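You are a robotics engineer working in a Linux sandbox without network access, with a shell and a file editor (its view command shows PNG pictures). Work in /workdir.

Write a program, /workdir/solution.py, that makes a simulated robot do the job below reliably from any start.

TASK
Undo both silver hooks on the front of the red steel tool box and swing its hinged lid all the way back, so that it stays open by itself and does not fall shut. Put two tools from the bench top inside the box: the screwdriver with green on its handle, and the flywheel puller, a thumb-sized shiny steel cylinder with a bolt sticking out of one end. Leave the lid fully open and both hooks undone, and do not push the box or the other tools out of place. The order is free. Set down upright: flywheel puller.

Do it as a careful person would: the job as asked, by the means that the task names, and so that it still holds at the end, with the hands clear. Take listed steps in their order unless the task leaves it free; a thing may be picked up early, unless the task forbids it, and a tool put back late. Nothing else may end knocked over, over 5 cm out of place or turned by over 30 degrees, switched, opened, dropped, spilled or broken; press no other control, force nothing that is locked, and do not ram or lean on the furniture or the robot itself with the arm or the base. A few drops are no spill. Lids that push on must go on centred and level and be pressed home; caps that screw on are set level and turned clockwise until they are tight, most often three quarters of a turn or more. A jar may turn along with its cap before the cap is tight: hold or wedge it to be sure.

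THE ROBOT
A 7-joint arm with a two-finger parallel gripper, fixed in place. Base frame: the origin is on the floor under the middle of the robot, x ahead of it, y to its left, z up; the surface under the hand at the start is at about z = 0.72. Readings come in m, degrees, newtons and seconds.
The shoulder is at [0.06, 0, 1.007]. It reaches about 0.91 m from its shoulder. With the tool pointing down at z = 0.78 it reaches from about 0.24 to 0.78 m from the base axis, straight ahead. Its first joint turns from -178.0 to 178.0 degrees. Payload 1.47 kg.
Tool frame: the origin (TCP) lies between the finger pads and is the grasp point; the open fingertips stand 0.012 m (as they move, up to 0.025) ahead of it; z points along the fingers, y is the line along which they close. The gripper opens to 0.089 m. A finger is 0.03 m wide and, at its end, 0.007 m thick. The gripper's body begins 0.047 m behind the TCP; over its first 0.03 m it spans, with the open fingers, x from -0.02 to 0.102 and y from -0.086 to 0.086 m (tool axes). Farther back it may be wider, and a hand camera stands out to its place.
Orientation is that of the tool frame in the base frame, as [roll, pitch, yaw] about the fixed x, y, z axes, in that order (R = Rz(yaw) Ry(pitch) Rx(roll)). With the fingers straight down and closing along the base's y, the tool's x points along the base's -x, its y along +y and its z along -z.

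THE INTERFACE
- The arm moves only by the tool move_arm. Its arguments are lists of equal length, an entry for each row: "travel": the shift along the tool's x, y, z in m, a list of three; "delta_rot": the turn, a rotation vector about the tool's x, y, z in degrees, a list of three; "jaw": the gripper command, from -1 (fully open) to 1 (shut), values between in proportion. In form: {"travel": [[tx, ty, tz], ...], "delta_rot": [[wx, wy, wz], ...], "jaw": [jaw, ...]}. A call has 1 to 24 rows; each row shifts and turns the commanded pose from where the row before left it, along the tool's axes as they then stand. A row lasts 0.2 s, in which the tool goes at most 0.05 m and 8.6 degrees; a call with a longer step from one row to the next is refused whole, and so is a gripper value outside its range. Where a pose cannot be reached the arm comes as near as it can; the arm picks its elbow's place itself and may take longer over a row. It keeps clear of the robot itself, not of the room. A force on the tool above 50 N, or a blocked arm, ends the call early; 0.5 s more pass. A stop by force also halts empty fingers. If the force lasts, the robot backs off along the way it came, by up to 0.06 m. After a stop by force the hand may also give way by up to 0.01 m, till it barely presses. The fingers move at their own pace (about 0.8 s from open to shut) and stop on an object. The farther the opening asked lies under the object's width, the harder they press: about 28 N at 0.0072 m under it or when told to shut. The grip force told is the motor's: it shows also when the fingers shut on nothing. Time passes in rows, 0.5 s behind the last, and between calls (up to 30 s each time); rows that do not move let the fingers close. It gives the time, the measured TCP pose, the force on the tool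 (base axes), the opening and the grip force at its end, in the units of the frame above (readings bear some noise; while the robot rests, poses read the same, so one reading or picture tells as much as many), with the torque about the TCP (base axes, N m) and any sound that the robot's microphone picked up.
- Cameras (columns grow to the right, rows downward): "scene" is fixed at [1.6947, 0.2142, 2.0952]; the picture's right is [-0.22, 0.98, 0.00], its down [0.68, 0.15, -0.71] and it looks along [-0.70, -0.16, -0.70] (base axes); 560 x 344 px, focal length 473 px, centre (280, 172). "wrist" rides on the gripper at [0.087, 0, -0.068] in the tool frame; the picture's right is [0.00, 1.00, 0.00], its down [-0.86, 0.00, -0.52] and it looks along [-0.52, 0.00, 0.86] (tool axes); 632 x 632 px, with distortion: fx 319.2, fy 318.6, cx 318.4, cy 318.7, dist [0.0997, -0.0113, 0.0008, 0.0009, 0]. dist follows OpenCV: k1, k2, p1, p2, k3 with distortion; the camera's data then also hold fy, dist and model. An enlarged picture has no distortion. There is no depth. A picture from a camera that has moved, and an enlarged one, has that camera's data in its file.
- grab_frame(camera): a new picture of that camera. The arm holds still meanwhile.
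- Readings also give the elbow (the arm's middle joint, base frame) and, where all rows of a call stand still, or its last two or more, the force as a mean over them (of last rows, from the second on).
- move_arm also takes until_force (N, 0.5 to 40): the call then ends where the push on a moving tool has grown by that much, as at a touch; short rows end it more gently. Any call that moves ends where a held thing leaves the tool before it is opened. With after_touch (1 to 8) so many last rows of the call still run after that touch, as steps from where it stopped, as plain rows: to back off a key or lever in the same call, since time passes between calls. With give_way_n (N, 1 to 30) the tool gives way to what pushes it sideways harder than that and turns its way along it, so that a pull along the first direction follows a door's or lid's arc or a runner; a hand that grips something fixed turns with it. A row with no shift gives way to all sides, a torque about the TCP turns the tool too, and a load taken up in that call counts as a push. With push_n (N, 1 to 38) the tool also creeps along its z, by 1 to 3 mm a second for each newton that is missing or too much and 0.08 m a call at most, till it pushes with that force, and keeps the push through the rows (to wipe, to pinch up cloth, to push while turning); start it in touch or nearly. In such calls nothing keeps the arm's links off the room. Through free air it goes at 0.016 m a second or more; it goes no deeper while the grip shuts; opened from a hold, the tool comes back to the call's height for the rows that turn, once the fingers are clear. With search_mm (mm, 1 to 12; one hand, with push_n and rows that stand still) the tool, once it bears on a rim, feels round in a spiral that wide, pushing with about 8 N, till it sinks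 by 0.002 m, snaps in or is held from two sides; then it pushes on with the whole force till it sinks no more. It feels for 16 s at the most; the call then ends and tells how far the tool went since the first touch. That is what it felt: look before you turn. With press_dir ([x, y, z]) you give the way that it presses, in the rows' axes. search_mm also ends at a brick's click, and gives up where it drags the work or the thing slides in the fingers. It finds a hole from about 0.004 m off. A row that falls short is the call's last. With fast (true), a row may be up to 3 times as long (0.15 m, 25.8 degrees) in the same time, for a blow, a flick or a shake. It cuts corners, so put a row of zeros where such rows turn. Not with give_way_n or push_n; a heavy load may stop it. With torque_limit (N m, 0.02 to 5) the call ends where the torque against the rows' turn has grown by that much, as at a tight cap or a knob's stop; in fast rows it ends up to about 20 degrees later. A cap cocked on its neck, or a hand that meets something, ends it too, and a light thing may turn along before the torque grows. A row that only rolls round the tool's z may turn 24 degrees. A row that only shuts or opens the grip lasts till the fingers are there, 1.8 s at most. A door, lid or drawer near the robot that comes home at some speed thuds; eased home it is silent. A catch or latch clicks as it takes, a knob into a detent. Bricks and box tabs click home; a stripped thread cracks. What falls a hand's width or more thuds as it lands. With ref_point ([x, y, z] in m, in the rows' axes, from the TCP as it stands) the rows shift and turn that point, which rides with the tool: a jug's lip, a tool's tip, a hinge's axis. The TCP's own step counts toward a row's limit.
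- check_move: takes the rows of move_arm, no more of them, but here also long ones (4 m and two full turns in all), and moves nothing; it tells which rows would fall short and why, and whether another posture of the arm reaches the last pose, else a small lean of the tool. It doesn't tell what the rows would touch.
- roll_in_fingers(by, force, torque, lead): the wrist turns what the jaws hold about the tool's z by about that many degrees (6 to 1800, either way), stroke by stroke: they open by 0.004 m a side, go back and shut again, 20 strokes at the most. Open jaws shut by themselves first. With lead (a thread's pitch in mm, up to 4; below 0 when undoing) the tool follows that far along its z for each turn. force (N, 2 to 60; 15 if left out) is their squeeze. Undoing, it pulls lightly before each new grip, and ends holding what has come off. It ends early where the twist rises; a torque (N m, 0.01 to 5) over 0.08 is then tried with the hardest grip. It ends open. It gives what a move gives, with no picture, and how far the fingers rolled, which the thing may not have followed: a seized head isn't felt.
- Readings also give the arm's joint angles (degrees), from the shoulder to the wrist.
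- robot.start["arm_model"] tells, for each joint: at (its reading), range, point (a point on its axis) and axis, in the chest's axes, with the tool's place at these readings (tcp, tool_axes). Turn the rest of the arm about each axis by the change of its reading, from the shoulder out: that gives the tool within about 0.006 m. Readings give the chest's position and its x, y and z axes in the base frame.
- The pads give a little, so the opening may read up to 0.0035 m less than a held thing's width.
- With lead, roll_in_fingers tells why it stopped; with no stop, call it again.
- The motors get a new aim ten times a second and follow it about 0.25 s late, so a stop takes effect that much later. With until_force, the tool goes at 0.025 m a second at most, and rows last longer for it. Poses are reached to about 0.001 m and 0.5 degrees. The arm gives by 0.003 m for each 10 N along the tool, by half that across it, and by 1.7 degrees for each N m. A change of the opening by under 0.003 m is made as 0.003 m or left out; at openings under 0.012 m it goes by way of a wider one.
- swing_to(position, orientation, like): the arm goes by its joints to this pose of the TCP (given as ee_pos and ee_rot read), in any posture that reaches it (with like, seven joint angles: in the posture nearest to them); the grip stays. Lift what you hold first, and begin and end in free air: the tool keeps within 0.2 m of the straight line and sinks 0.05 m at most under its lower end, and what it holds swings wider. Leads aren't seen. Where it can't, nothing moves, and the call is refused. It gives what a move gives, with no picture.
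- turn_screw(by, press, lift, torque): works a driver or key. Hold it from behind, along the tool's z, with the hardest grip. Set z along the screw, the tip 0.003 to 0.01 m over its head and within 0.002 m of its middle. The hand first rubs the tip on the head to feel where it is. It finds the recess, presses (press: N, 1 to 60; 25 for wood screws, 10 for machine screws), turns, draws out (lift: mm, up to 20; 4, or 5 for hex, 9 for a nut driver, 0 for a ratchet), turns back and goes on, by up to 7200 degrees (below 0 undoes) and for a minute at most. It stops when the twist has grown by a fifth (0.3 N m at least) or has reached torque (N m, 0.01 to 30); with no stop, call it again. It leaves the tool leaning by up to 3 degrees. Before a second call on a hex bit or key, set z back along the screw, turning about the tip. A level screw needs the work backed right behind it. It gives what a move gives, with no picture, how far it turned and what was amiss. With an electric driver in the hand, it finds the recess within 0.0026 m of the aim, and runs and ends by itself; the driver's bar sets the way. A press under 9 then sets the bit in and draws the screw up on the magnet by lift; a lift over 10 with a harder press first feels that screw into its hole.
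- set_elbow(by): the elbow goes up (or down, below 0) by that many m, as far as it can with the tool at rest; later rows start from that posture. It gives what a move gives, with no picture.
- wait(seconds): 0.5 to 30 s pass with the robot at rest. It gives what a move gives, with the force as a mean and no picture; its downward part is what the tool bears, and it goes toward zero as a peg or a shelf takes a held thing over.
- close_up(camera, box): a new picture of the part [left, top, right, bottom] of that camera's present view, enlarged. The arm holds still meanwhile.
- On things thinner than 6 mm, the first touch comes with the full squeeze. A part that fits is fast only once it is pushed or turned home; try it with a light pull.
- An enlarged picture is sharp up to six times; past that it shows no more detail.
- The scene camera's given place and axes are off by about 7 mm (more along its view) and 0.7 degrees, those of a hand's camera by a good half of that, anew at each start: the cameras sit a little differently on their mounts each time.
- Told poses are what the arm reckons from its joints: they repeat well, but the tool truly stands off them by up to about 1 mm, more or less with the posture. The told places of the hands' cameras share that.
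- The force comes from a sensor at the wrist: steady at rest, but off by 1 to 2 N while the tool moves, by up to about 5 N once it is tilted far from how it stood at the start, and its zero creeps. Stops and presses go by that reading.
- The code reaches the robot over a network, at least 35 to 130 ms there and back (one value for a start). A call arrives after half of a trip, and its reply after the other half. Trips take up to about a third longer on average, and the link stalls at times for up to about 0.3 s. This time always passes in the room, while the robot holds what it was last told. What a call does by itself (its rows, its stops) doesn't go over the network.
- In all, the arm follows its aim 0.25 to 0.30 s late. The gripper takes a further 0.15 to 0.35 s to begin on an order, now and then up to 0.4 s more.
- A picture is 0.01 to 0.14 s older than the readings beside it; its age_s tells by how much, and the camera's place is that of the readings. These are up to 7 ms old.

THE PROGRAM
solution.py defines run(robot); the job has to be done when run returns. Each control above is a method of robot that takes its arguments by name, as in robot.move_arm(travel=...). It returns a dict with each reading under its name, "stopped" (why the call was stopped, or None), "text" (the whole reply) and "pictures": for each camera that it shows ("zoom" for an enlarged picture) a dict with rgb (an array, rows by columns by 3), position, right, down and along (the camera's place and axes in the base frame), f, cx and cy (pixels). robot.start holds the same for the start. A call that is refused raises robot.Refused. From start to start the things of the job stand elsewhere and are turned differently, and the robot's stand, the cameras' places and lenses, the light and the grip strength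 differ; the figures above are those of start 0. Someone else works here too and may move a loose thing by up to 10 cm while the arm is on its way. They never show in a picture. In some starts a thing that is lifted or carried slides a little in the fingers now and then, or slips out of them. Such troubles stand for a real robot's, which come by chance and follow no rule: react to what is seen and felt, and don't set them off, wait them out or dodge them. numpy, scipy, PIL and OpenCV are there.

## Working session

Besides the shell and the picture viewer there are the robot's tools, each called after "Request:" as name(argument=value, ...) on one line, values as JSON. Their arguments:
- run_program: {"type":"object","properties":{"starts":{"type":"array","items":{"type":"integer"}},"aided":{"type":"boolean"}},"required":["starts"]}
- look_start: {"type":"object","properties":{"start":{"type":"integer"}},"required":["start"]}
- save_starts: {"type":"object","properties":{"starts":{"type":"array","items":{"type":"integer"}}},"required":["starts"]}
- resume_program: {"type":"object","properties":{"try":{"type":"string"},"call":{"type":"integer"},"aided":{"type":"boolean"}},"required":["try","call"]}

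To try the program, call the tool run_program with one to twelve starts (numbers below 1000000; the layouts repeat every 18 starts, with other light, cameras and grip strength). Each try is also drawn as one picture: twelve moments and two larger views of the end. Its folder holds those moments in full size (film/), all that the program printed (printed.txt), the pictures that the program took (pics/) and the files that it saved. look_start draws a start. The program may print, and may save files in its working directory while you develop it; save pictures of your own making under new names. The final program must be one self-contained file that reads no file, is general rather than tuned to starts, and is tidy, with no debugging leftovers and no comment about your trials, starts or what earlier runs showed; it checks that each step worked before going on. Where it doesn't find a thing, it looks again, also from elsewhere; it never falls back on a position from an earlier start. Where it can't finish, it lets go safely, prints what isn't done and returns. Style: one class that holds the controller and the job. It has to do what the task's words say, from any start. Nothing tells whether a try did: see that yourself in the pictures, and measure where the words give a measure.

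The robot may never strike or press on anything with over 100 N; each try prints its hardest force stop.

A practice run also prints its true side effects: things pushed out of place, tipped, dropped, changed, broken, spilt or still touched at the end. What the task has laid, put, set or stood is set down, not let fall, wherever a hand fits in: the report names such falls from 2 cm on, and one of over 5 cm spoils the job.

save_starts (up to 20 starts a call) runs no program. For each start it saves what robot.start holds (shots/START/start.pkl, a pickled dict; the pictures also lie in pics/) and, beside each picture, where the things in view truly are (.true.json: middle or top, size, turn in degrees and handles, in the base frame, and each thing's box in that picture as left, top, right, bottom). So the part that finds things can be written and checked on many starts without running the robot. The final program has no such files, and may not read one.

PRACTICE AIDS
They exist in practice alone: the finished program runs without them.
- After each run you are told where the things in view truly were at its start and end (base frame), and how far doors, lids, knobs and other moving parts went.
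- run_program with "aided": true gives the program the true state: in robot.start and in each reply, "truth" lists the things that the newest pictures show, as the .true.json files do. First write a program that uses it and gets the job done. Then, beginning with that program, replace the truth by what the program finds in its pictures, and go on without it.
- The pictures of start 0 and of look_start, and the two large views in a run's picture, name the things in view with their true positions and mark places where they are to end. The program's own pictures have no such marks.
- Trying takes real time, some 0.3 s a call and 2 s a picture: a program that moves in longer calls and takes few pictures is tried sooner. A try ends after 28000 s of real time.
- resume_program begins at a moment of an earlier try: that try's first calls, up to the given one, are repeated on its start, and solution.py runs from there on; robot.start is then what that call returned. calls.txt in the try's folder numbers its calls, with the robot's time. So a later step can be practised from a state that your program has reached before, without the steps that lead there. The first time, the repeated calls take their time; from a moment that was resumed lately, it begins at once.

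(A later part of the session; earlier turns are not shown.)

View /workdir/pics/m_scene0.png

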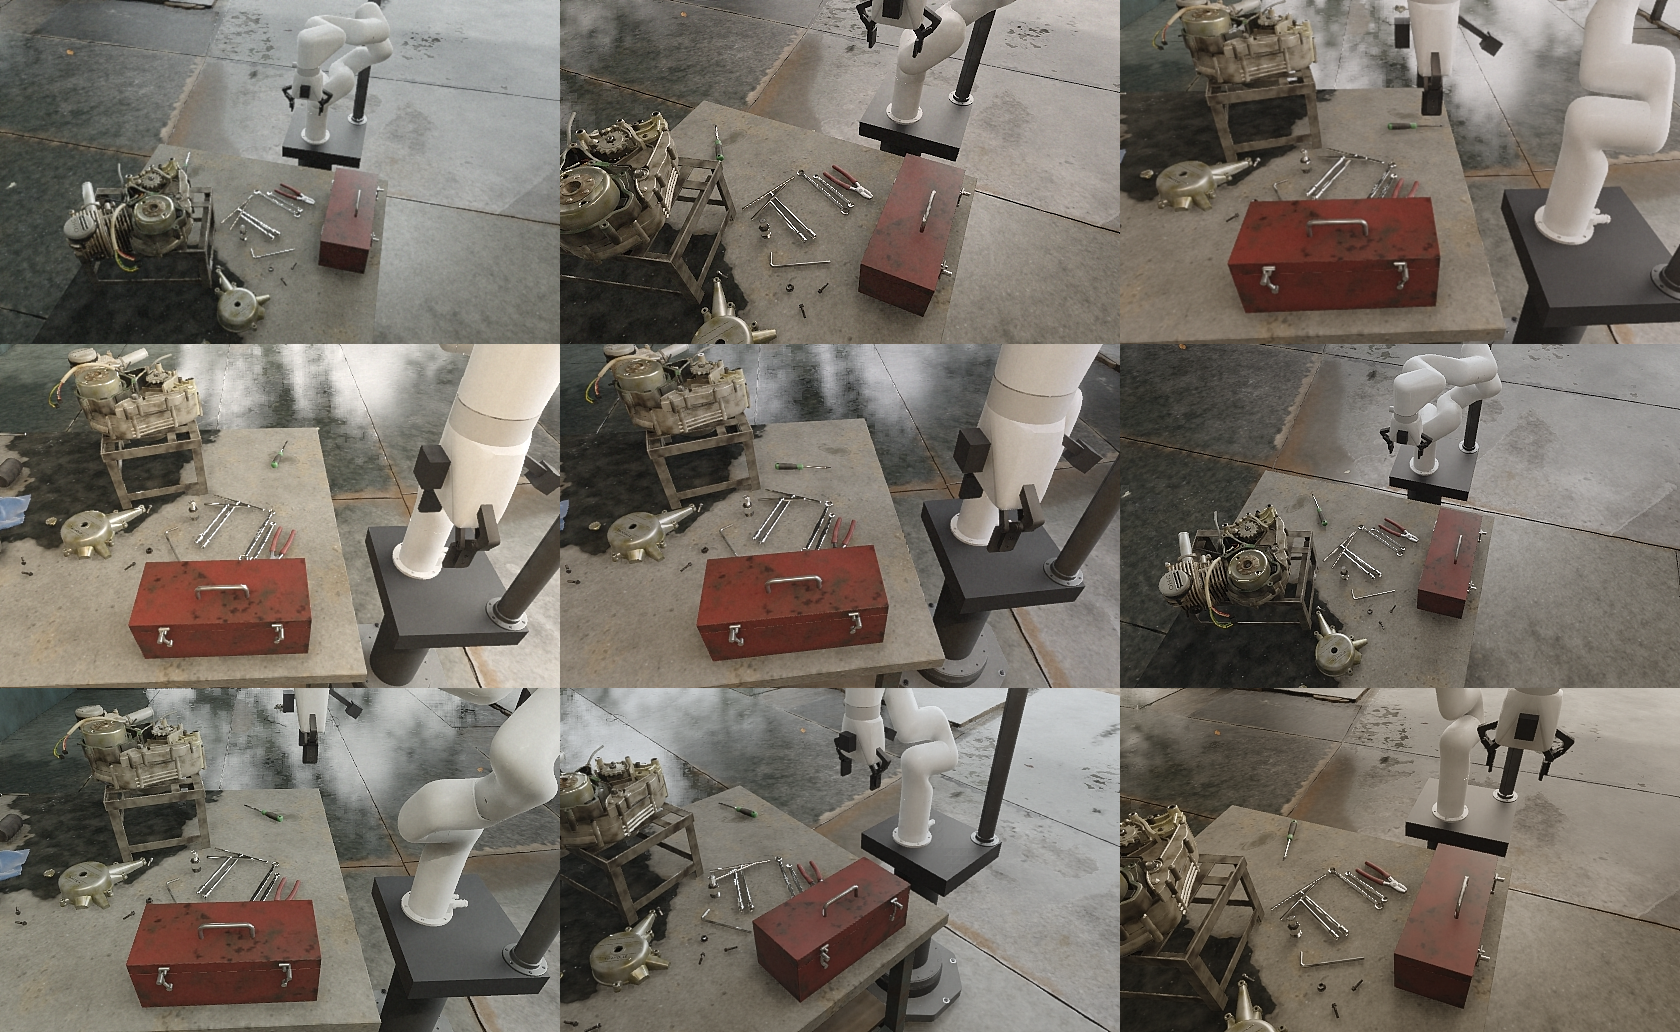

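View /workdir/pics/m_wrist0.png

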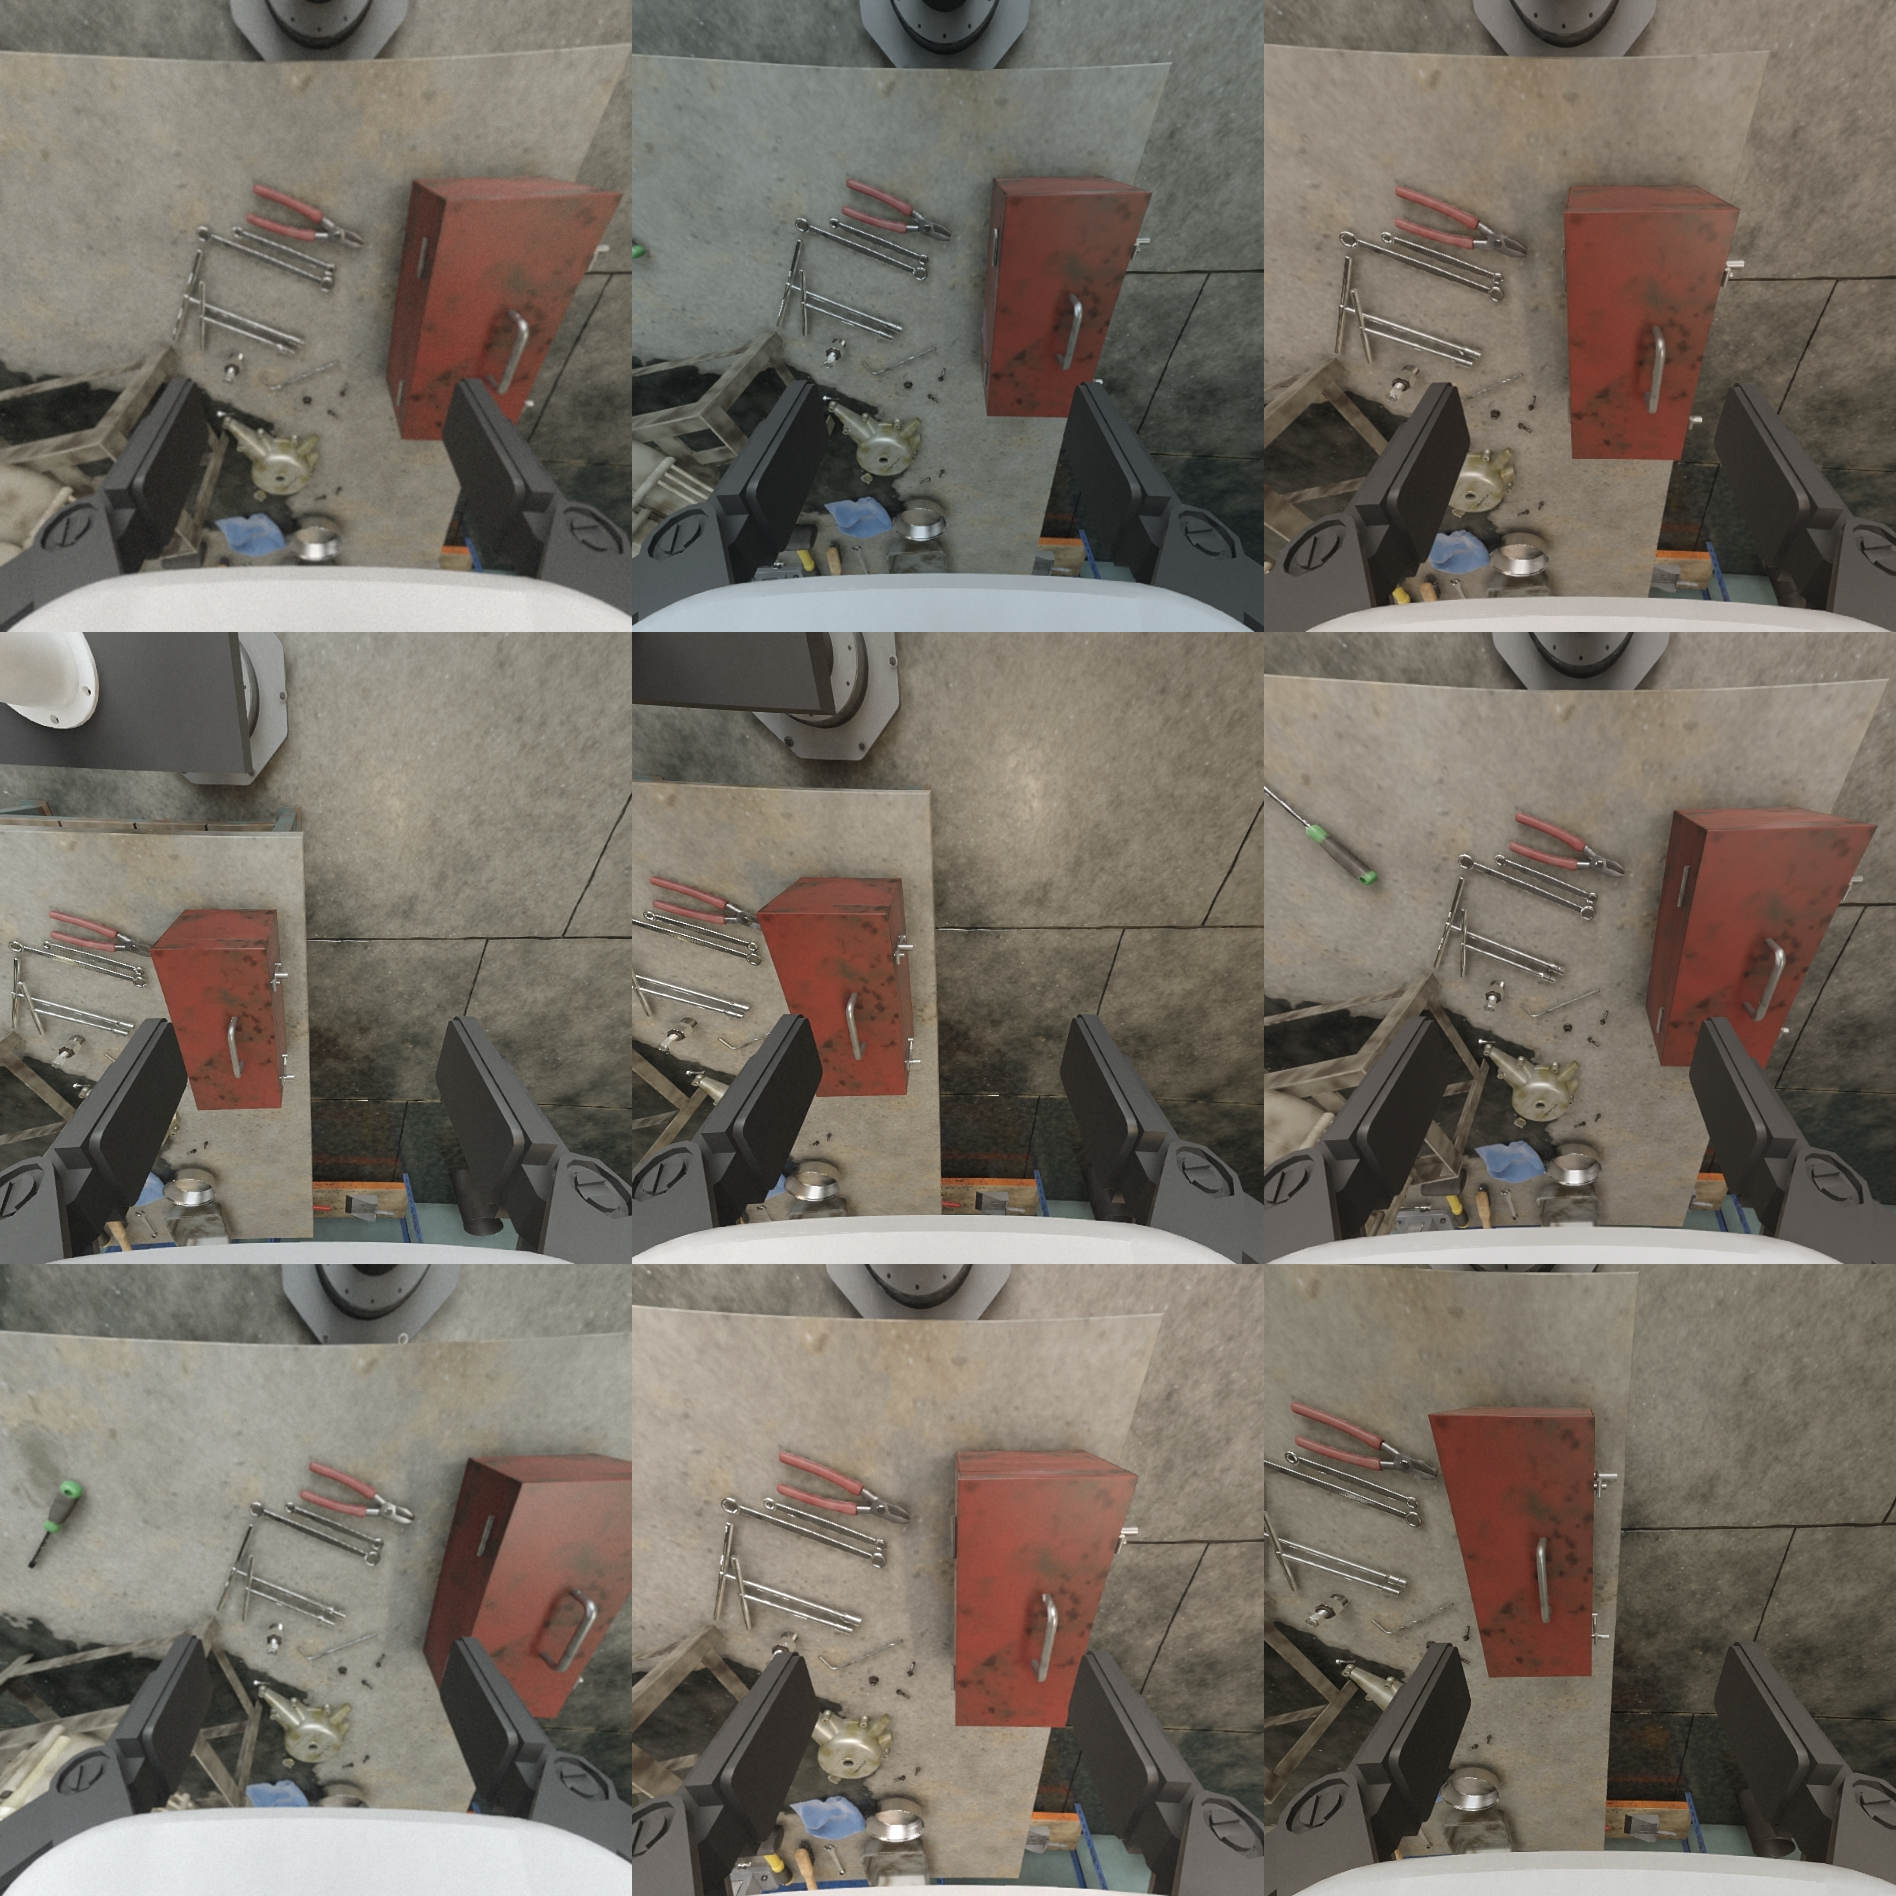

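View /workdir/pics/m_scene1.png

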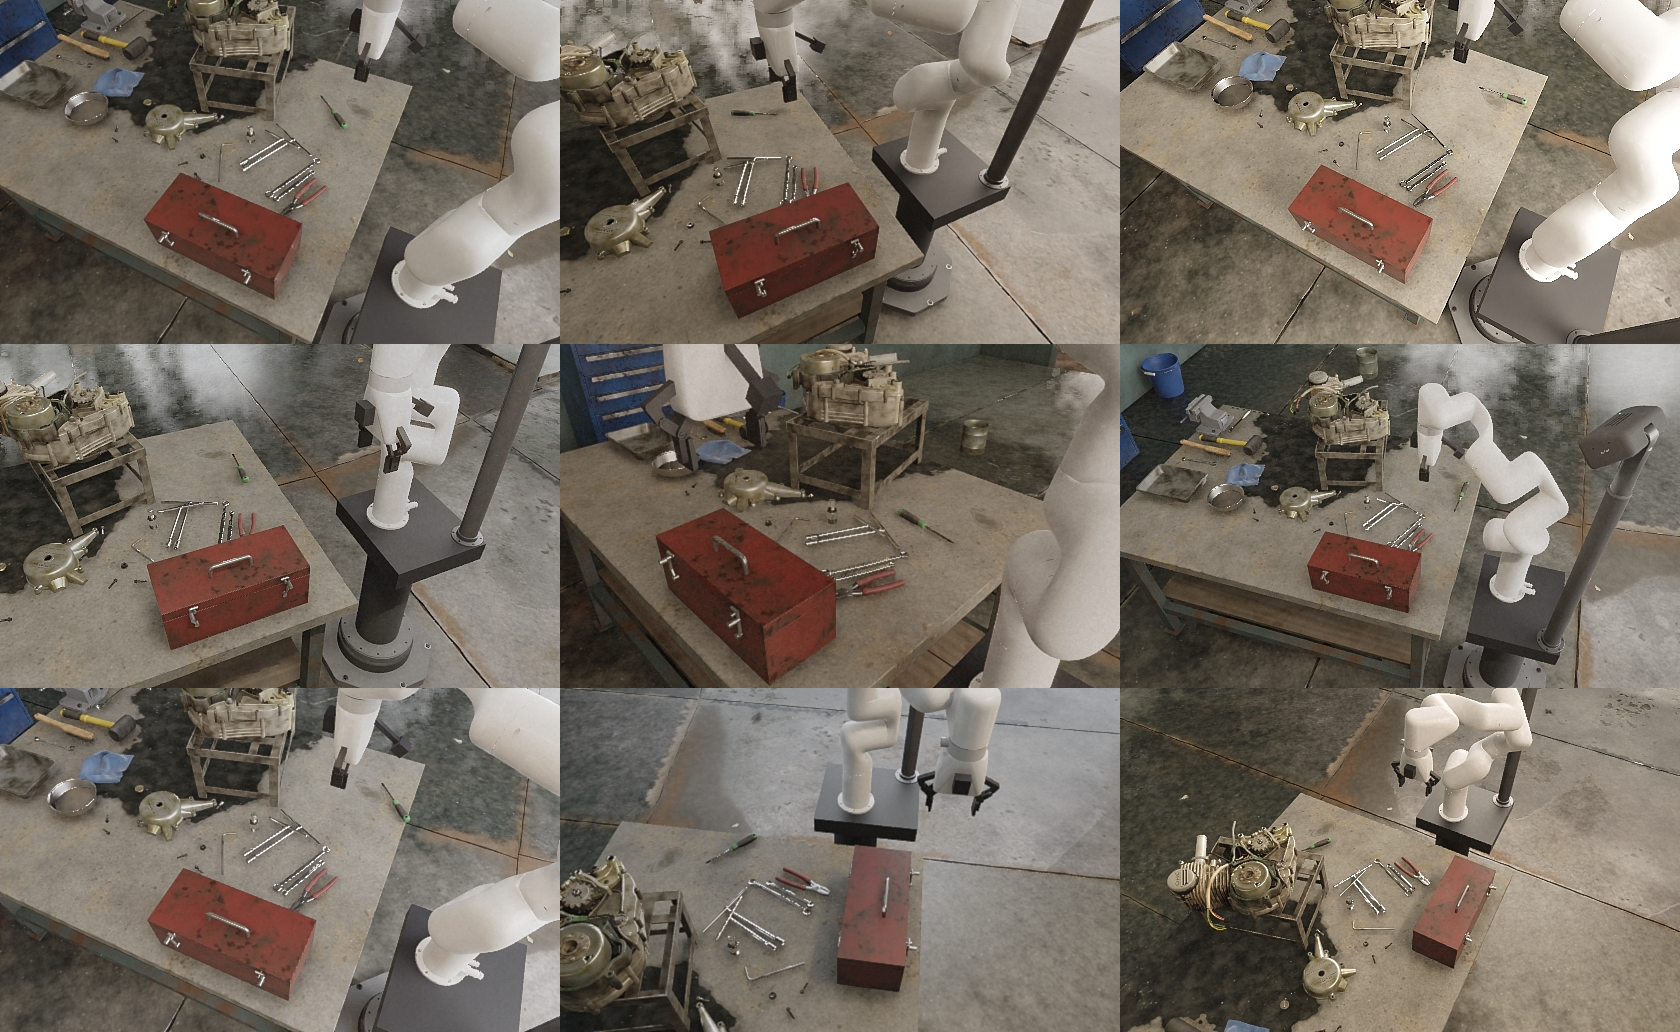

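```bash
cd /workdir; cat shots/10/pics/000_scene.true.json | python3 -m json.tool --compact | sed 's/},{/},\n{/g'; cat shots/10/pics/000_wrist.true.json | python3 -m json.tool --compact | sed 's/},{/},\n{/g'; python3 - <<'E'
import pickle,numpy as np
from scipy.spatial.transform import Rotation as Ro
np.set_printoptions(precision=4,suppress=True)
for s in range(18):
    d=pickle.load(open(f'shots/{s}/start.pkl','rb'))
    R=Ro.from_euler('xyz',d['ee_rot'],degrees=True).as_matrix()
    w=d['pictures']['wrist']
    print(s,d['ee_rot'],R.T@(w['position']-d['ee_pos']),R.T@w['along'],R.T@w['right'],w['dist'],w['cx'],w['cy'],w['rgb'].shape,d['pictures']['scene']['rgb'].shape,d['joint angles'])
E
```

```text
{"time_s":0.0,"things":[{"name":"left tool box hook","centre":[0.667,0.25,0.833],"moves":"turns","axis":[0.0,1.0,0.0],"pivot":[0.66,0.246,0.794],"now":0.0,"shut_open":[0.0,90.0],"box":[194,278,207,297]},
{"name":"right tool box hook","centre":[0.433,0.25,0.833],"moves":"turns","axis":[0.0,-1.0,0.0],"pivot":[0.44,0.246,0.794],"now":0.0,"shut_open":[0.0,90.0],"box":[290,239,303,258]},
{"name":"tool box lid","centre":[0.55,0.162,0.856],"handles":[[0.55,0.18,0.891]],"moves":"turns","axis":[1.0,0.0,0.0],"pivot":[0.55,0.077,0.829],"now":-0.0,"shut_open":[0.0,100.0],"box":[149,182,320,297]},
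{"name":"flywheel puller","centre":[0.675,-0.205,0.74],"size":[0.031,0.027,0.041],"yaw":180.0,"tilt":0,"foot_top_z":[0.72,0.761],"box":[153,172,165,186]},
{"name":"flat screwdriver","centre":[0.472,-0.519,0.731],"size":[0.184,0.024,0.022],"yaw":154.0,"tilt":0,"foot_top_z":[0.72,0.742],"handles":[[0.518,-0.541,0.73]],"box":[171,110,219,116]},
{"name":"pliers","centre":[0.432,-0.067,0.728],"size":[0.173,0.04,0.016],"yaw":70.0,"tilt":1,"foot_top_z":[0.718,0.737],"handles":[[0.411,-0.102,0.727]],"box":[241,167,254,196]},
{"name":"small ring spanner","centre":[0.467,-0.099,0.724],"size":[0.167,0.018,0.008],"yaw":67.0,"tilt":0,"foot_top_z":[0.72,0.728],"box":[230,165,237,202]},
{"name":"long ring spanner","centre":[0.482,-0.127,0.724],"size":[0.224,0.026,0.008],"yaw":66.0,"tilt":0,"foot_top_z":[0.72,0.728],"box":[220,156,232,206]},
{"name":"puller bolt","centre":[0.675,-0.205,0.779],"handles":[[0.675,-0.205,0.78]],"moves":"turns","axis":[0.0,0.0,-1.0],"pivot":[0.675,-0.205,0.778],"now":0.0,"shut_open":[0.0,1440.0],"box":[152,166,160,174]},
{"name":"long t-spanner","centre":[0.592,-0.175,0.727],"size":[0.183,0.214,0.018],"yaw":155.0,"tilt":1,"foot_top_z":[0.716,0.738],"box":[167,157,221,207]},
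{"name":"short t-spanner","centre":[0.614,-0.182,0.73],"size":[0.144,0.192,0.015],"yaw":153.0,"tilt":6,"foot_top_z":[0.713,0.747],"box":[163,158,208,205]},
{"name":"puller spindle","centre":[0.675,-0.205,0.756],"moves":"slides","axis":[0.0,0.0,-1.0],"now":0.0,"shut_open":[0.0,0.006]},
{"name":"steel tool box","centre":[0.55,0.16,0.775],"size":[0.36,0.16,0.11],"yaw":180.0,"tilt":0,"foot_top_z":[0.72,0.83],"box":[167,234,318,319]},
{"name":"bent holding rod","centre":[0.706,-0.089,0.723],"size":[0.154,0.046,0.01],"yaw":118.0,"tilt":0,"foot_top_z":[0.719,0.728],"box":[138,195,168,226]},
{"name":"oil plug bolt","centre":[0.809,-0.356,1.036],"size":[0.02,0.02,0.022],"yaw":180.0,"tilt":0,"foot_top_z":[1.025,1.047],"box":[64,76,73,82]}]}
{"time_s":0.0,"things":[{"name":"left tool box hook","centre":[0.667,0.25,0.833],"moves":"turns","axis":[0.0,1.0,0.0],"pivot":[0.66,0.246,0.794],"now":0.0,"shut_open":[0.0,90.0],"box":[585,380,598,395]},
{"name":"right tool box hook","centre":[0.433,0.25,0.833],"moves":"turns","axis":[0.0,-1.0,0.0],"pivot":[0.44,0.246,0.794],"now":0.0,"shut_open":[0.0,90.0]},
{"name":"tool box lid","centre":[0.55,0.162,0.856],"handles":[[0.55,0.18,0.891]],"moves":"turns","axis":[1.0,0.0,0.0],"pivot":[0.55,0.077,0.829],"now":-0.0,"shut_open":[0.0,100.0],"box":[429,88,650,434]},
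{"name":"flywheel puller","centre":[0.675,-0.205,0.74],"size":[0.031,0.027,0.041],"yaw":180.0,"tilt":0,"foot_top_z":[0.72,0.761],"box":[225,328,248,355]},
{"name":"flat screwdriver","centre":[0.472,-0.519,0.731],"size":[0.184,0.024,0.022],"yaw":154.0,"tilt":0,"foot_top_z":[0.72,0.742],"handles":[[0.518,-0.541,0.73]]},
{"name":"pliers","centre":[0.432,-0.067,0.728],"size":[0.173,0.04,0.016],"yaw":70.0,"tilt":1,"foot_top_z":[0.718,0.737],"handles":[[0.411,-0.102,0.727]],"box":[253,149,398,193]},
{"name":"small ring spanner","centre":[0.467,-0.099,0.724],"size":[0.167,0.018,0.008],"yaw":67.0,"tilt":0,"foot_top_z":[0.72,0.728],"box":[237,168,361,233]},
{"name":"long ring spanner","centre":[0.482,-0.127,0.724],"size":[0.224,0.026,0.008],"yaw":66.0,"tilt":0,"foot_top_z":[0.72,0.728],"box":[192,167,358,255]},
{"name":"puller bolt","centre":[0.675,-0.205,0.779],"handles":[[0.675,-0.205,0.78]],"moves":"turns","axis":[0.0,0.0,-1.0],"pivot":[0.675,-0.205,0.778],"now":0.0,"shut_open":[0.0,1440.0],"box":[223,348,239,365]},
{"name":"long t-spanner","centre":[0.592,-0.175,0.727],"size":[0.183,0.214,0.018],"yaw":155.0,"tilt":1,"foot_top_z":[0.716,0.738],"box":[163,196,319,323]},
{"name":"short t-spanner","centre":[0.614,-0.182,0.73],"size":[0.144,0.192,0.015],"yaw":153.0,"tilt":6,"foot_top_z":[0.713,0.747],"box":[195,236,308,332]},
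{"name":"puller spindle","centre":[0.675,-0.205,0.756],"moves":"slides","axis":[0.0,0.0,-1.0],"now":0.0,"shut_open":[0.0,0.006],"box":[229,345,239,351]},
{"name":"steel tool box","centre":[0.55,0.16,0.775],"size":[0.36,0.16,0.11],"yaw":180.0,"tilt":0,"foot_top_z":[0.72,0.83],"box":[410,98,514,412]},
{"name":"bent holding rod","centre":[0.706,-0.089,0.723],"size":[0.154,0.046,0.01],"yaw":118.0,"tilt":0,"foot_top_z":[0.719,0.728],"box":[265,338,358,374]},
{"name":"oil plug bolt","centre":[0.809,-0.356,1.036],"size":[0.02,0.02,0.022],"yaw":180.0,"tilt":0,"foot_top_z":[1.025,1.047]}]}
0 [180.0, 0.0, 179.9] [ 0.0857  0.0002 -0.0684] [-0.5188 -0.0006  0.855 ] [-0.0006  1.      0.0003] [ 0.0997 -0.0113  0.0008  0.0009  0.    ] 318.4 318.7 (632, 632, 3) (344, 560, 3) [-77.4, -50.4, 43.7, 113.4, 33.4, 104.8, 143.7]
1 [-179.9, 0.0, 179.8] [ 0.0864  0.0006 -0.0683] [-0.5181  0.      0.8553] [0.0004 1.     0.0003] [ 0.0997 -0.0113  0.0008  0.0009  0.    ] 318.4 318.7 (632, 632, 3) (344, 560, 3) [-78.2, -45.8, 42.6, 103.1, 31.2, 110.8, 146.8]
2 [-180.0, 0.0, 179.9] [ 0.0866 -0.0009 -0.0687] [-0.5192 -0.0006  0.8547] [-0.0009  1.      0.0002] [ 0.0997 -0.0113  0.0008  0.0009  0.    ] 318.4 318.7 (632, 632, 3) (344, 560, 3) [73.4, -43.6, -41.4, 120.1, -27.3, 94.9, -141.5]
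3 [-180.0, 0.1, 179.9] [ 0.0868  0.0011 -0.0686] [-0.5181 -0.0006  0.8553] [-0.001   1.      0.0001] [ 0.0997 -0.0113  0.0008  0.0009  0.    ] 318.4 318.7 (632, 632, 3) (344, 560, 3) [59.2, -19.7, 1.8, 101.2, 0.5, 98.5, -118.9]
4 [-180.0, 0.0, 179.9] [ 0.0868  0.0007 -0.0683] [-0.5154  0.0012  0.8569] [ 0.0005  1.     -0.001 ] [ 0.0997 -0.0113  0.0008  0.0009  0.    ] 318.4 318.7 (632, 632, 3) (344, 560, 3) [56.8, -6.3, 0.9, 92.1, 0.1, 94.1, -122.2]
5 [180.0, 0.0, 179.9] [ 0.0865 -0.0008 -0.0683] [-0.5175  0.0004  0.8557] [-0.0004  1.     -0.0007] [ 0.0997 -0.0113  0.0008  0.0009  0.    ] 318.4 318.7 (632, 632, 3) (344, 560, 3) [-78.4, -48.8, 43.3, 111.5, 32.4, 105.6, 143.2]
6 [180.0, 0.1, -180.0] [ 0.0867  0.0007 -0.0679] [-0.5166 -0.0001  0.8563] [-0.0004  1.     -0.0001] [ 0.0997 -0.0113  0.0008  0.0009  0.    ] 318.4 318.7 (632, 632, 3) (344, 560, 3) [-88.9, -43.2, 41.8, 114.9, 27.5, 98.9, 128.8]
7 [-180.0, 0.0, 179.9] [ 0.0858 -0.0007 -0.0688] [-0.5161  0.0007  0.8565] [ 0.0011  1.     -0.0002] [ 0.0997 -0.0113  0.0008  0.0009  0.    ] 318.4 318.7 (632, 632, 3) (344, 560, 3) [74.3, -42.5, -40.7, 121.0, -26.2, 93.4, -139.7]
8 [179.9, -0.2, 179.8] [ 0.0854 -0.0002 -0.0686] [-0.5172  0.0001  0.8558] [0.001  1.     0.0005] [ 0.0997 -0.0113  0.0008  0.0009  0.    ] 318.4 318.7 (632, 632, 3) (344, 560, 3) [77.5, -15.7, -42.6, 99.1, -10.4, 92.6, -144.3]
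9 [-180.0, -0.1, 179.9] [ 0.0863  0.0008 -0.0682] [-0.5175  0.0008  0.8557] [ 0.0009  1.     -0.0004] [ 0.0997 -0.0113  0.0008  0.0009  0.    ] 318.4 318.7 (632, 632, 3) (344, 560, 3) [-27.9, -11.4, -14.5, 104.5, -2.9, 86.6, 138.2]
10 [-179.9, 0.0, 180.0] [ 0.0867 -0.001  -0.0685] [-0.5174 -0.      0.8557] [0.0002 1.     0.0002] [ 0.0997 -0.0113  0.0008  0.0009  0.    ] 318.4 318.7 (632, 632, 3) (344, 560, 3) [-102.2, -45.4, 61.4, 106.9, 39.0, 96.9, 135.5]
11 [180.0, 0.0, 179.9] [ 0.087  -0.0011 -0.0683] [-0.5176  0.0003  0.8556] [ 0.      1.     -0.0003] [ 0.0997 -0.0113  0.0008  0.0009  0.    ] 318.4 318.7 (632, 632, 3) (344, 560, 3) [-30.1, -2.5, 0.7, 84.8, 0.0, 97.6, 150.7]
12 [180.0, 0.0, 180.0] [ 0.0857  0.0003 -0.0688] [-0.5164 -0.0009  0.8564] [-0.0005  1.      0.0007] [ 0.0997 -0.0113  0.0008  0.0009  0.    ] 318.4 318.7 (632, 632, 3) (344, 560, 3) [45.1, -26.6, -2.0, 109.2, -0.9, 97.3, -136.7]
13 [180.0, 0.0, 179.9] [ 0.0876 -0.0004 -0.0685] [-0.5181 -0.0009  0.8553] [-0.0009  1.      0.0005] [ 0.0997 -0.0113  0.0008  0.0009  0.    ] 318.4 318.7 (632, 632, 3) (344, 560, 3) [39.2, -9.7, -1.0, 95.3, -0.2, 94.4, -141.7]
14 [179.9, 0.0, 179.9] [ 0.086   0.0007 -0.0684] [-0.5187 -0.002   0.855 ] [0.     1.     0.0023] [ 0.0997 -0.0113  0.0008  0.0009  0.    ] 318.4 318.7 (632, 632, 3) (344, 560, 3) [-82.6, -41.5, 41.2, 106.2, 27.0, 105.7, 138.6]
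15 [-180.0, -0.2, -180.0] [ 0.0854  0.     -0.0683] [-0.5191 -0.0012  0.8548] [0.0003 1.     0.0016] [ 0.0997 -0.0113  0.0008  0.0009  0.    ] 318.4 318.7 (632, 632, 3) (344, 560, 3) [-38.4, -19.7, 14.6, 106.7, 4.8, 92.5, 155.5]
16 [-180.0, 0.0, 180.0] [ 0.0864  0.0009 -0.0685] [-0.5183 -0.0017  0.8552] [-0.0008  1.      0.0015] [ 0.0997 -0.0113  0.0008  0.0009  0.    ] 318.4 318.7 (632, 632, 3) (344, 560, 3) [22.1, 2.3, 9.5, 87.0, -0.4, 90.7, -148.4]
17 [179.9, 0.2, -179.8] [ 0.0866  0.0008 -0.0684] [-0.5176 -0.0013  0.8556] [-0.0013  1.      0.0007] [ 0.0997 -0.0113  0.0008  0.0009  0.    ] 318.4 318.7 (632, 632, 3) (344, 560, 3) [-81.0, -45.5, 42.2, 109.9, 30.0, 104.8, 139.7]
```

```bash
cd /workdir; mkdir -p dev; cat > dev/base.py <<'E'
import numpy as np, cv2, pickle
from scipy.spatial.transform import Rotation as Rot
np.set_printoptions(precision=4, suppress=True, linewidth=150)

def down(yaw):
    """Fingers down, tool x (camera side) toward the heading yaw."""
    c, s = np.cos(np.radians(yaw)), np.sin(np.radians(yaw))
    return np.array([[c, s, 0], [s, -c, 0], [0, 0, -1.0]])
def rot(axis, deg):
    a=np.asarray(axis,float); return Rot.from_rotvec(a/np.linalg.norm(a)*np.radians(deg)).as_matrix()

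class Arm:
    def __init__(self, robot):
        self.r = robot; self.jaw = -1.0; self.n=0
        self.take(robot.start)
        self.cp, self.cR = self.p.copy(), self.R.copy()
    def take(self, o):
        self.o = o
        if 'ee_pos' in o:
            self.p = np.array(o['ee_pos']); self.R = Rot.from_euler('xyz', o['ee_rot'], degrees=True).as_matrix()
        return o
    def rows(self, poses, step=0.04, turn=8.0):
        p, R = self.p, self.R
        T, W = [], []
        for q, S in poses:
            q=np.asarray(q,float)
            rv = Rot.from_matrix(R.T @ S).as_rotvec()
            n = max(1, int(np.ceil(max(np.linalg.norm(q - p) / step, np.degrees(np.linalg.norm(rv)) / turn))))
            for i in range(n):
                Ri = R @ Rot.from_rotvec(rv * i / n).as_matrix()
                T.append((Ri.T @ (q - p) / n).tolist()); W.append(np.degrees(rv / n).tolist())
            p, R = q, S
        return T, W
    def path(self, poses, step=0.04, turn=8.0, jaw=None, **kw):
        if jaw is not None: self.jaw = jaw
        T, W = self.rows(poses, step, turn)
        for i in range(0, len(T), 24):
            o = self.take(self.r.move_arm(travel=T[i:i+24], delta_rot=W[i:i+24], jaw=[self.jaw]*len(T[i:i+24]), **kw))
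            if o['stopped']: print('STOP', o['stopped']); break
        return o
    def go(self, p, R=None, **kw):
        o=self.path([(p, self.R if R is None else R)], **kw)
        print('go', np.array(p), '->', self.p, o['ee_rot'], o['joint angles'], o['ft_force'], o['width'])
        return o
    def swing(self,p,R,like=None):
        kw={} if like is None else {'like':list(like)}
        o=self.take(self.r.swing_to(position=list(map(float,p)),orientation=Rot.from_matrix(R).as_euler('xyz',degrees=True).tolist(),**kw))
        print('swing', np.array(p), '->', self.p, o['ee_rot'], o['joint angles'], o['stopped'])
        return o
    def grip(self,j):
        self.jaw=j
        return self.take(self.r.move_arm(travel=[[0,0,0]],delta_rot=[[0,0,0]],jaw=[j]))
    def truth(self,name,o=None):
        for t in (o or self.o).get('truth',[]):
            if t['name']==name: return t
E
cat > dev/e1.py <<'E'
def run(robot):
    a=Arm(robot)
    print(robot.start.get('truth'))
    o=a.go([0.45,0.30,1.1],down(150))
    print(o.keys(), o['text'])
    o=a.go([0.55,0.34,1.0],down(90))
    o=robot.grab_frame(camera='wrist'); print(o.keys(), o['text'])
    robot.close_up(camera='scene',box=[300,0,560,160])
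    o=a.go([0.44,0.36,0.90],down(90))
    o=robot.grab_frame(camera='wrist')
    R=rot([1,0,0],-45)@down(90)
    o=a.go([0.44,0.37,0.87],R)
    o=robot.grab_frame(camera='wrist')
    o=robot.close_up(camera='wrist',box=[216,166,416,366]); print(o['text'], {k:v for k,v in o['pictures']['zoom'].items() if k!='rgb'})
    o=a.go([0.62,0.37,0.87],R)
    o=robot.grab_frame(camera='wrist')
    o=a.go([0.55,0.34,1.05],down(90))
    o=a.go([0.55,-0.1,1.05],down(180))
    o=a.go([0.63,-0.155,0.87],down(180))
    o=robot.grab_frame(camera='wrist')
    o=a.go([0.65,-0.155,0.81],down(180))
    o=robot.grab_frame(camera='wrist')
    o=a.go([0.55,-0.155,0.95],down(180))
    o=a.go([0.45,-0.36,0.85],down(180))
    o=robot.grab_frame(camera='wrist')
E
cat dev/base.py dev/e1.py > solution.py
```

```text
(no output)
```

Request:
run_program(starts=[4], aided=true)

```text
start 4: the program ran to its end; ended at 26 s after 20 calls; force stops 0; side effects: tool box lid was not taken as far as it goes; picture: runs/003_start4/film.png
truly, at the start (base frame, m): left tool box hook middle [0.667, 0.3, 0.833], turned to 0.0 degrees (shut 0.0, open 90.0); right tool box hook middle [0.433, 0.3, 0.833], turned to 0.0 degrees (shut 0.0, open 90.0); tool box lid middle [0.55, 0.212, 0.856], turned to -0.0 degrees (shut 0.0, open 100.0); flywheel puller middle [0.675, -0.155, 0.74], turned 180.0 degrees; flat screwdriver middle [0.507, -0.361, 0.731], turned 175.0 degrees
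truly, at the end (base frame, m): left tool box hook middle [0.667, 0.3, 0.833], turned to 0.0 degrees (shut 0.0, open 90.0); right tool box hook middle [0.433, 0.3, 0.833], turned to 0.0 degrees (shut 0.0, open 90.0); tool box lid middle [0.55, 0.212, 0.856], turned to -0.0 degrees (shut 0.0, open 100.0); flywheel puller middle [0.675, -0.155, 0.74], turned 180.0 degrees; flat screwdriver middle [0.507, -0.361, 0.731], turned 175.0 degrees; long t-spanner middle [0.592, -0.125, 0.727], turned 155.0 degrees; short t-spanner middle [0.614, -0.132, 0.73], turned 153.0 degrees; puller bolt middle [0.675, -0.155, 0.779], turned to 0.0 degrees (shut 0.0, open 1440.0); long ring spanner middle [0.482, -0.077, 0.724], turned 66.0 degrees; small ring spanner middle [0.467, -0.049, 0.724], turned 67.0 degrees; pliers middle [0.432, -0.017, 0.728], turned 70.0 degrees; engine stand middle [0.822, -0.422, 0.825], turned -166.0 degrees; chain sprocket middle [0.767, -0.41, 1.05], turned 180.0 degrees; oil plug bolt middle [0.809, -0.306, 1.036], turned 180.0 degrees; breather hose tip middle [0.766, -0.516, 1.065], turned to -0.0 degrees (shut -70.0, open 70.0); cover bolt middle [0.821, -0.195, 0.724], turned 1.0 degrees
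truly, parts that move: left tool box hook turns from 0 (shut) to 90 (open) degrees: 0 at the start, 0 to 0 on the way, 0 at the end; right tool box hook turns from 0 (shut) to 90 (open) degrees: 0 at the start, 0 to 0 on the way, 0 at the end; tool box lid turns from 0 (shut) to 100 (open) degrees: -0 at the start, -0 to -0 on the way, -0 at the end; puller bolt turns from 0 (shut) to 1440 (open) degrees: 0 at the start, 0 to 0 on the way, 0 at the end; puller spindle slides from 0 (shut) to 6 (open) mm: 0 at the start, 0 to 0 on the way, 0 at the end; breather hose tip turns from -70 (shut) to 70 (open) degrees: -0 at the start, -0 to -0 on the way, -0 at the end
.7, -0.1, 149.9] [45.4, 3.0, -8.1, 91.7, 0.7, 85.1, -112.8] [-0.5, 0.6, 0.0] 0.0888
dict_keys(['stopped', 'text', 'time', 'ee_pos', 'ee_rot', 'ft_force', 'wrist_torque', 'width', 'grasp_force', 'joint angles', 'elbow', "joints allow a turn about the tool's z of", 'chest position', 'chest axes', 'truth', 'pictures']) time: 1.6
ee_pos: [0.4496, 0.3006, 1.0994]
ee_rot: [179.7, -0.1, 149.9]
ft_force: [-0.5, 0.6, 0.0]
wrist_torque: [-0.08, -0.06, 0.0]
width: 0.0888
grasp_force: 0.1
joint angles: [45.4, 3.0, -8.1, 91.7, 0.7, 85.1, -112.8]
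elbow: [0.1129, 0.0429, 1.297]
joints allow a turn about the tool's z of: [280.0, -60.0]
chest position: [0.0001, 0.0001, 1.0071]
chest axes: [[1.0, 0.0, 0.0], [0.0, 1.0, 0.0], [0.0, 0.0, 1.0]]
go [0.55 0.34 1.  ] -> [0.5507 0.3389 0.9998] [-179.8, 0.4, 89.8] [44.1, 25.3, -12.5, 78.4, 5.3, 77.3, -58.3] [0.0, -0.8, -0.2] 0.0888
dict_keys(['stopped', 'text', 'taken', 'truth', 'pictures']) taken
go [0.44 0.36 0.9 ] -> [0.4402 0.3595 0.9004] [179.6, -0.2, 90.1] [54.6, 14.0, -12.0, 111.2, 3.4, 54.8, -49.1] [0.1, -0.3, 0.5] 0.0888
go [0.44 0.37 0.87] -> [0.4393 0.3703 0.8704] [-179.7, 45.1, 90.4] [63.7, 50.7, -13.7, 63.7, -16.0, 102.9, -37.2] [0.1, 0.1, -0.4] 0.0888
3.20 times; it has an f, cx and cy of its own {'position': array([0.4389, 0.48  , 0.8574]), 'right': array([ 1.    ,  0.0032, -0.0067]), 'down': array([ 0.0072, -0.2375,  0.9713]), 'along': array([ 0.0015, -0.9713, -0.2375]), 'f': 1020.5, 'cx': 323.6, 'cy': 480.0, 'age_s': 0.082}
go [0.62 0.37 0.87] -> [0.5126 0.37   0.8699] [-179.7, 45.0, 90.4] [54.5, 74.8, -15.5, 20.8, -16.7, 118.1, -48.1] [-0.1, 0.6, 0.4] 0.0888
go [0.55 0.34 1.05] -> [0.5496 0.3415 1.0487] [-179.9, 0.0, 90.1] [42.5, 25.7, -10.9, 69.8, 4.7, 85.0, -57.8] [-0.3, 0.2, 0.0] 0.0888
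go [ 0.55 -0.1   1.05] -> [ 0.5498 -0.1005  1.0511] [179.9, 0.4, 179.7] [-79.7, 51.0, 104.2, 94.9, -49.6, 97.4, -156.6] [0.0, 0.2, -0.1] 0.0888
go [ 0.63  -0.155  0.87 ] -> [ 0.6288 -0.1563  0.8705] [-180.0, 0.0, -179.9] [-67.7, 64.1, 81.8, 90.4, -63.9, 82.5, -161.1] [-0.4, 0.2, 0.2] 0.0888
go [ 0.65  -0.155  0.81 ] -> [ 0.6503 -0.1551  0.8096] [179.9, -0.1, -179.9] [-62.9, 70.0, 76.7, 86.7, -68.7, 78.8, -160.8] [0.1, -0.1, 0.3] 0.0888
go [ 0.55  -0.155  0.95 ] -> [ 0.5498 -0.1546  0.9504] [-179.9, -0.3, -180.0] [-84.8, 57.0, 95.8, 103.8, -56.6, 87.5, -160.0] [0.2, 0.4, -0.4] 0.0888
go [ 0.45 -0.36  0.85] -> [ 0.4595 -0.3423  0.8578] [-179.7, 0.2, -179.8] [-101.3, 94.7, 107.3, 106.8, -89.9, 107.7, -175.5] [-0.2, 0.3, 0.1] 0.0888
```

```bash
cd /workdir; ls runs/003_start4 runs/003_start4/*/; cat runs/003_start4/calls.txt | cut -c1-200
```

```text
runs/003_start4:
calls.txt
film
film.png
pics
printed.txt
solution.py

runs/003_start4/film/:
00_0s.png
01_0s.png
02_6s.png
03_6s.png
04_12s.png
05_12s.png
06_17s.png
07_17s.png
08_23s.png
09_23s.png
10_26s.png
11_26s.png

runs/003_start4/pics/:
000_scene.json
000_scene.png
000_wrist.json
000_wrist.png
003_wrist.json
003_wrist.png
004_zoom.json
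004_zoom.png
007_wrist.json
007_wrist.png
009_wrist.json
009_wrist.png
010_zoom.json
010_zoom.png
012_wrist.json
012_wrist.png
018_wrist.json
018_wrist.png
020_wrist.json
020_wrist.png
024_wrist.json
024_wrist.png
1 1.6 s move_arm
2 3.9 s move_arm
3 4.0 s grab_frame
4 4.2 s close_up
5 5.6 s move_arm
6 5.7 s grab_frame
7 7.7 s move_arm
8 7.8 s grab_frame
9 7.9 s close_up
10 9.3 s move_arm
11 9.5 s grab_frame
12 12.2 s move_arm
13 17.3 s move_arm
14 19.9 s move_arm
15 20.0 s grab_frame
16 21.0 s move_arm
17 21.1 s grab_frame
18 23.5 s move_arm
19 26.3 s move_arm
20 26.4 s grab_frame
```

View /workdir/runs/003_start4/film.png

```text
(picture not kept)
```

```bash
cd /workdir; cat > dev/mont.py <<'E'
import sys
from PIL import Image, ImageDraw
out=sys.argv[1]; n=int(sys.argv[2]); fs=sys.argv[3:]
ims=[Image.open(f).convert('RGB') for f in fs]
w=max(i.width for i in ims); h=max(i.height for i in ims)
m=Image.new('RGB',(w*n,h*((len(ims)+n-1)//n)))
for k,i in enumerate(ims):
    ImageDraw.Draw(i).text((3,3),fs[k][-40:],fill=(255,255,0))
    m.paste(i,((k%n)*w,(k//n)*h))
if m.width>1900: m=m.resize((1900,int(m.height*1900/m.width)),Image.LANCZOS)
m.save(out)
E
cd runs/003_start4/pics; python3 ../../../dev/mont.py /workdir/pics/a.png 3 003_wrist.png 004_zoom.png 007_wrist.png 009_wrist.png 010_zoom.png 012_wrist.png 018_wrist.png 020_wrist.png 024_wrist.png
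```

```text
(no output)
```

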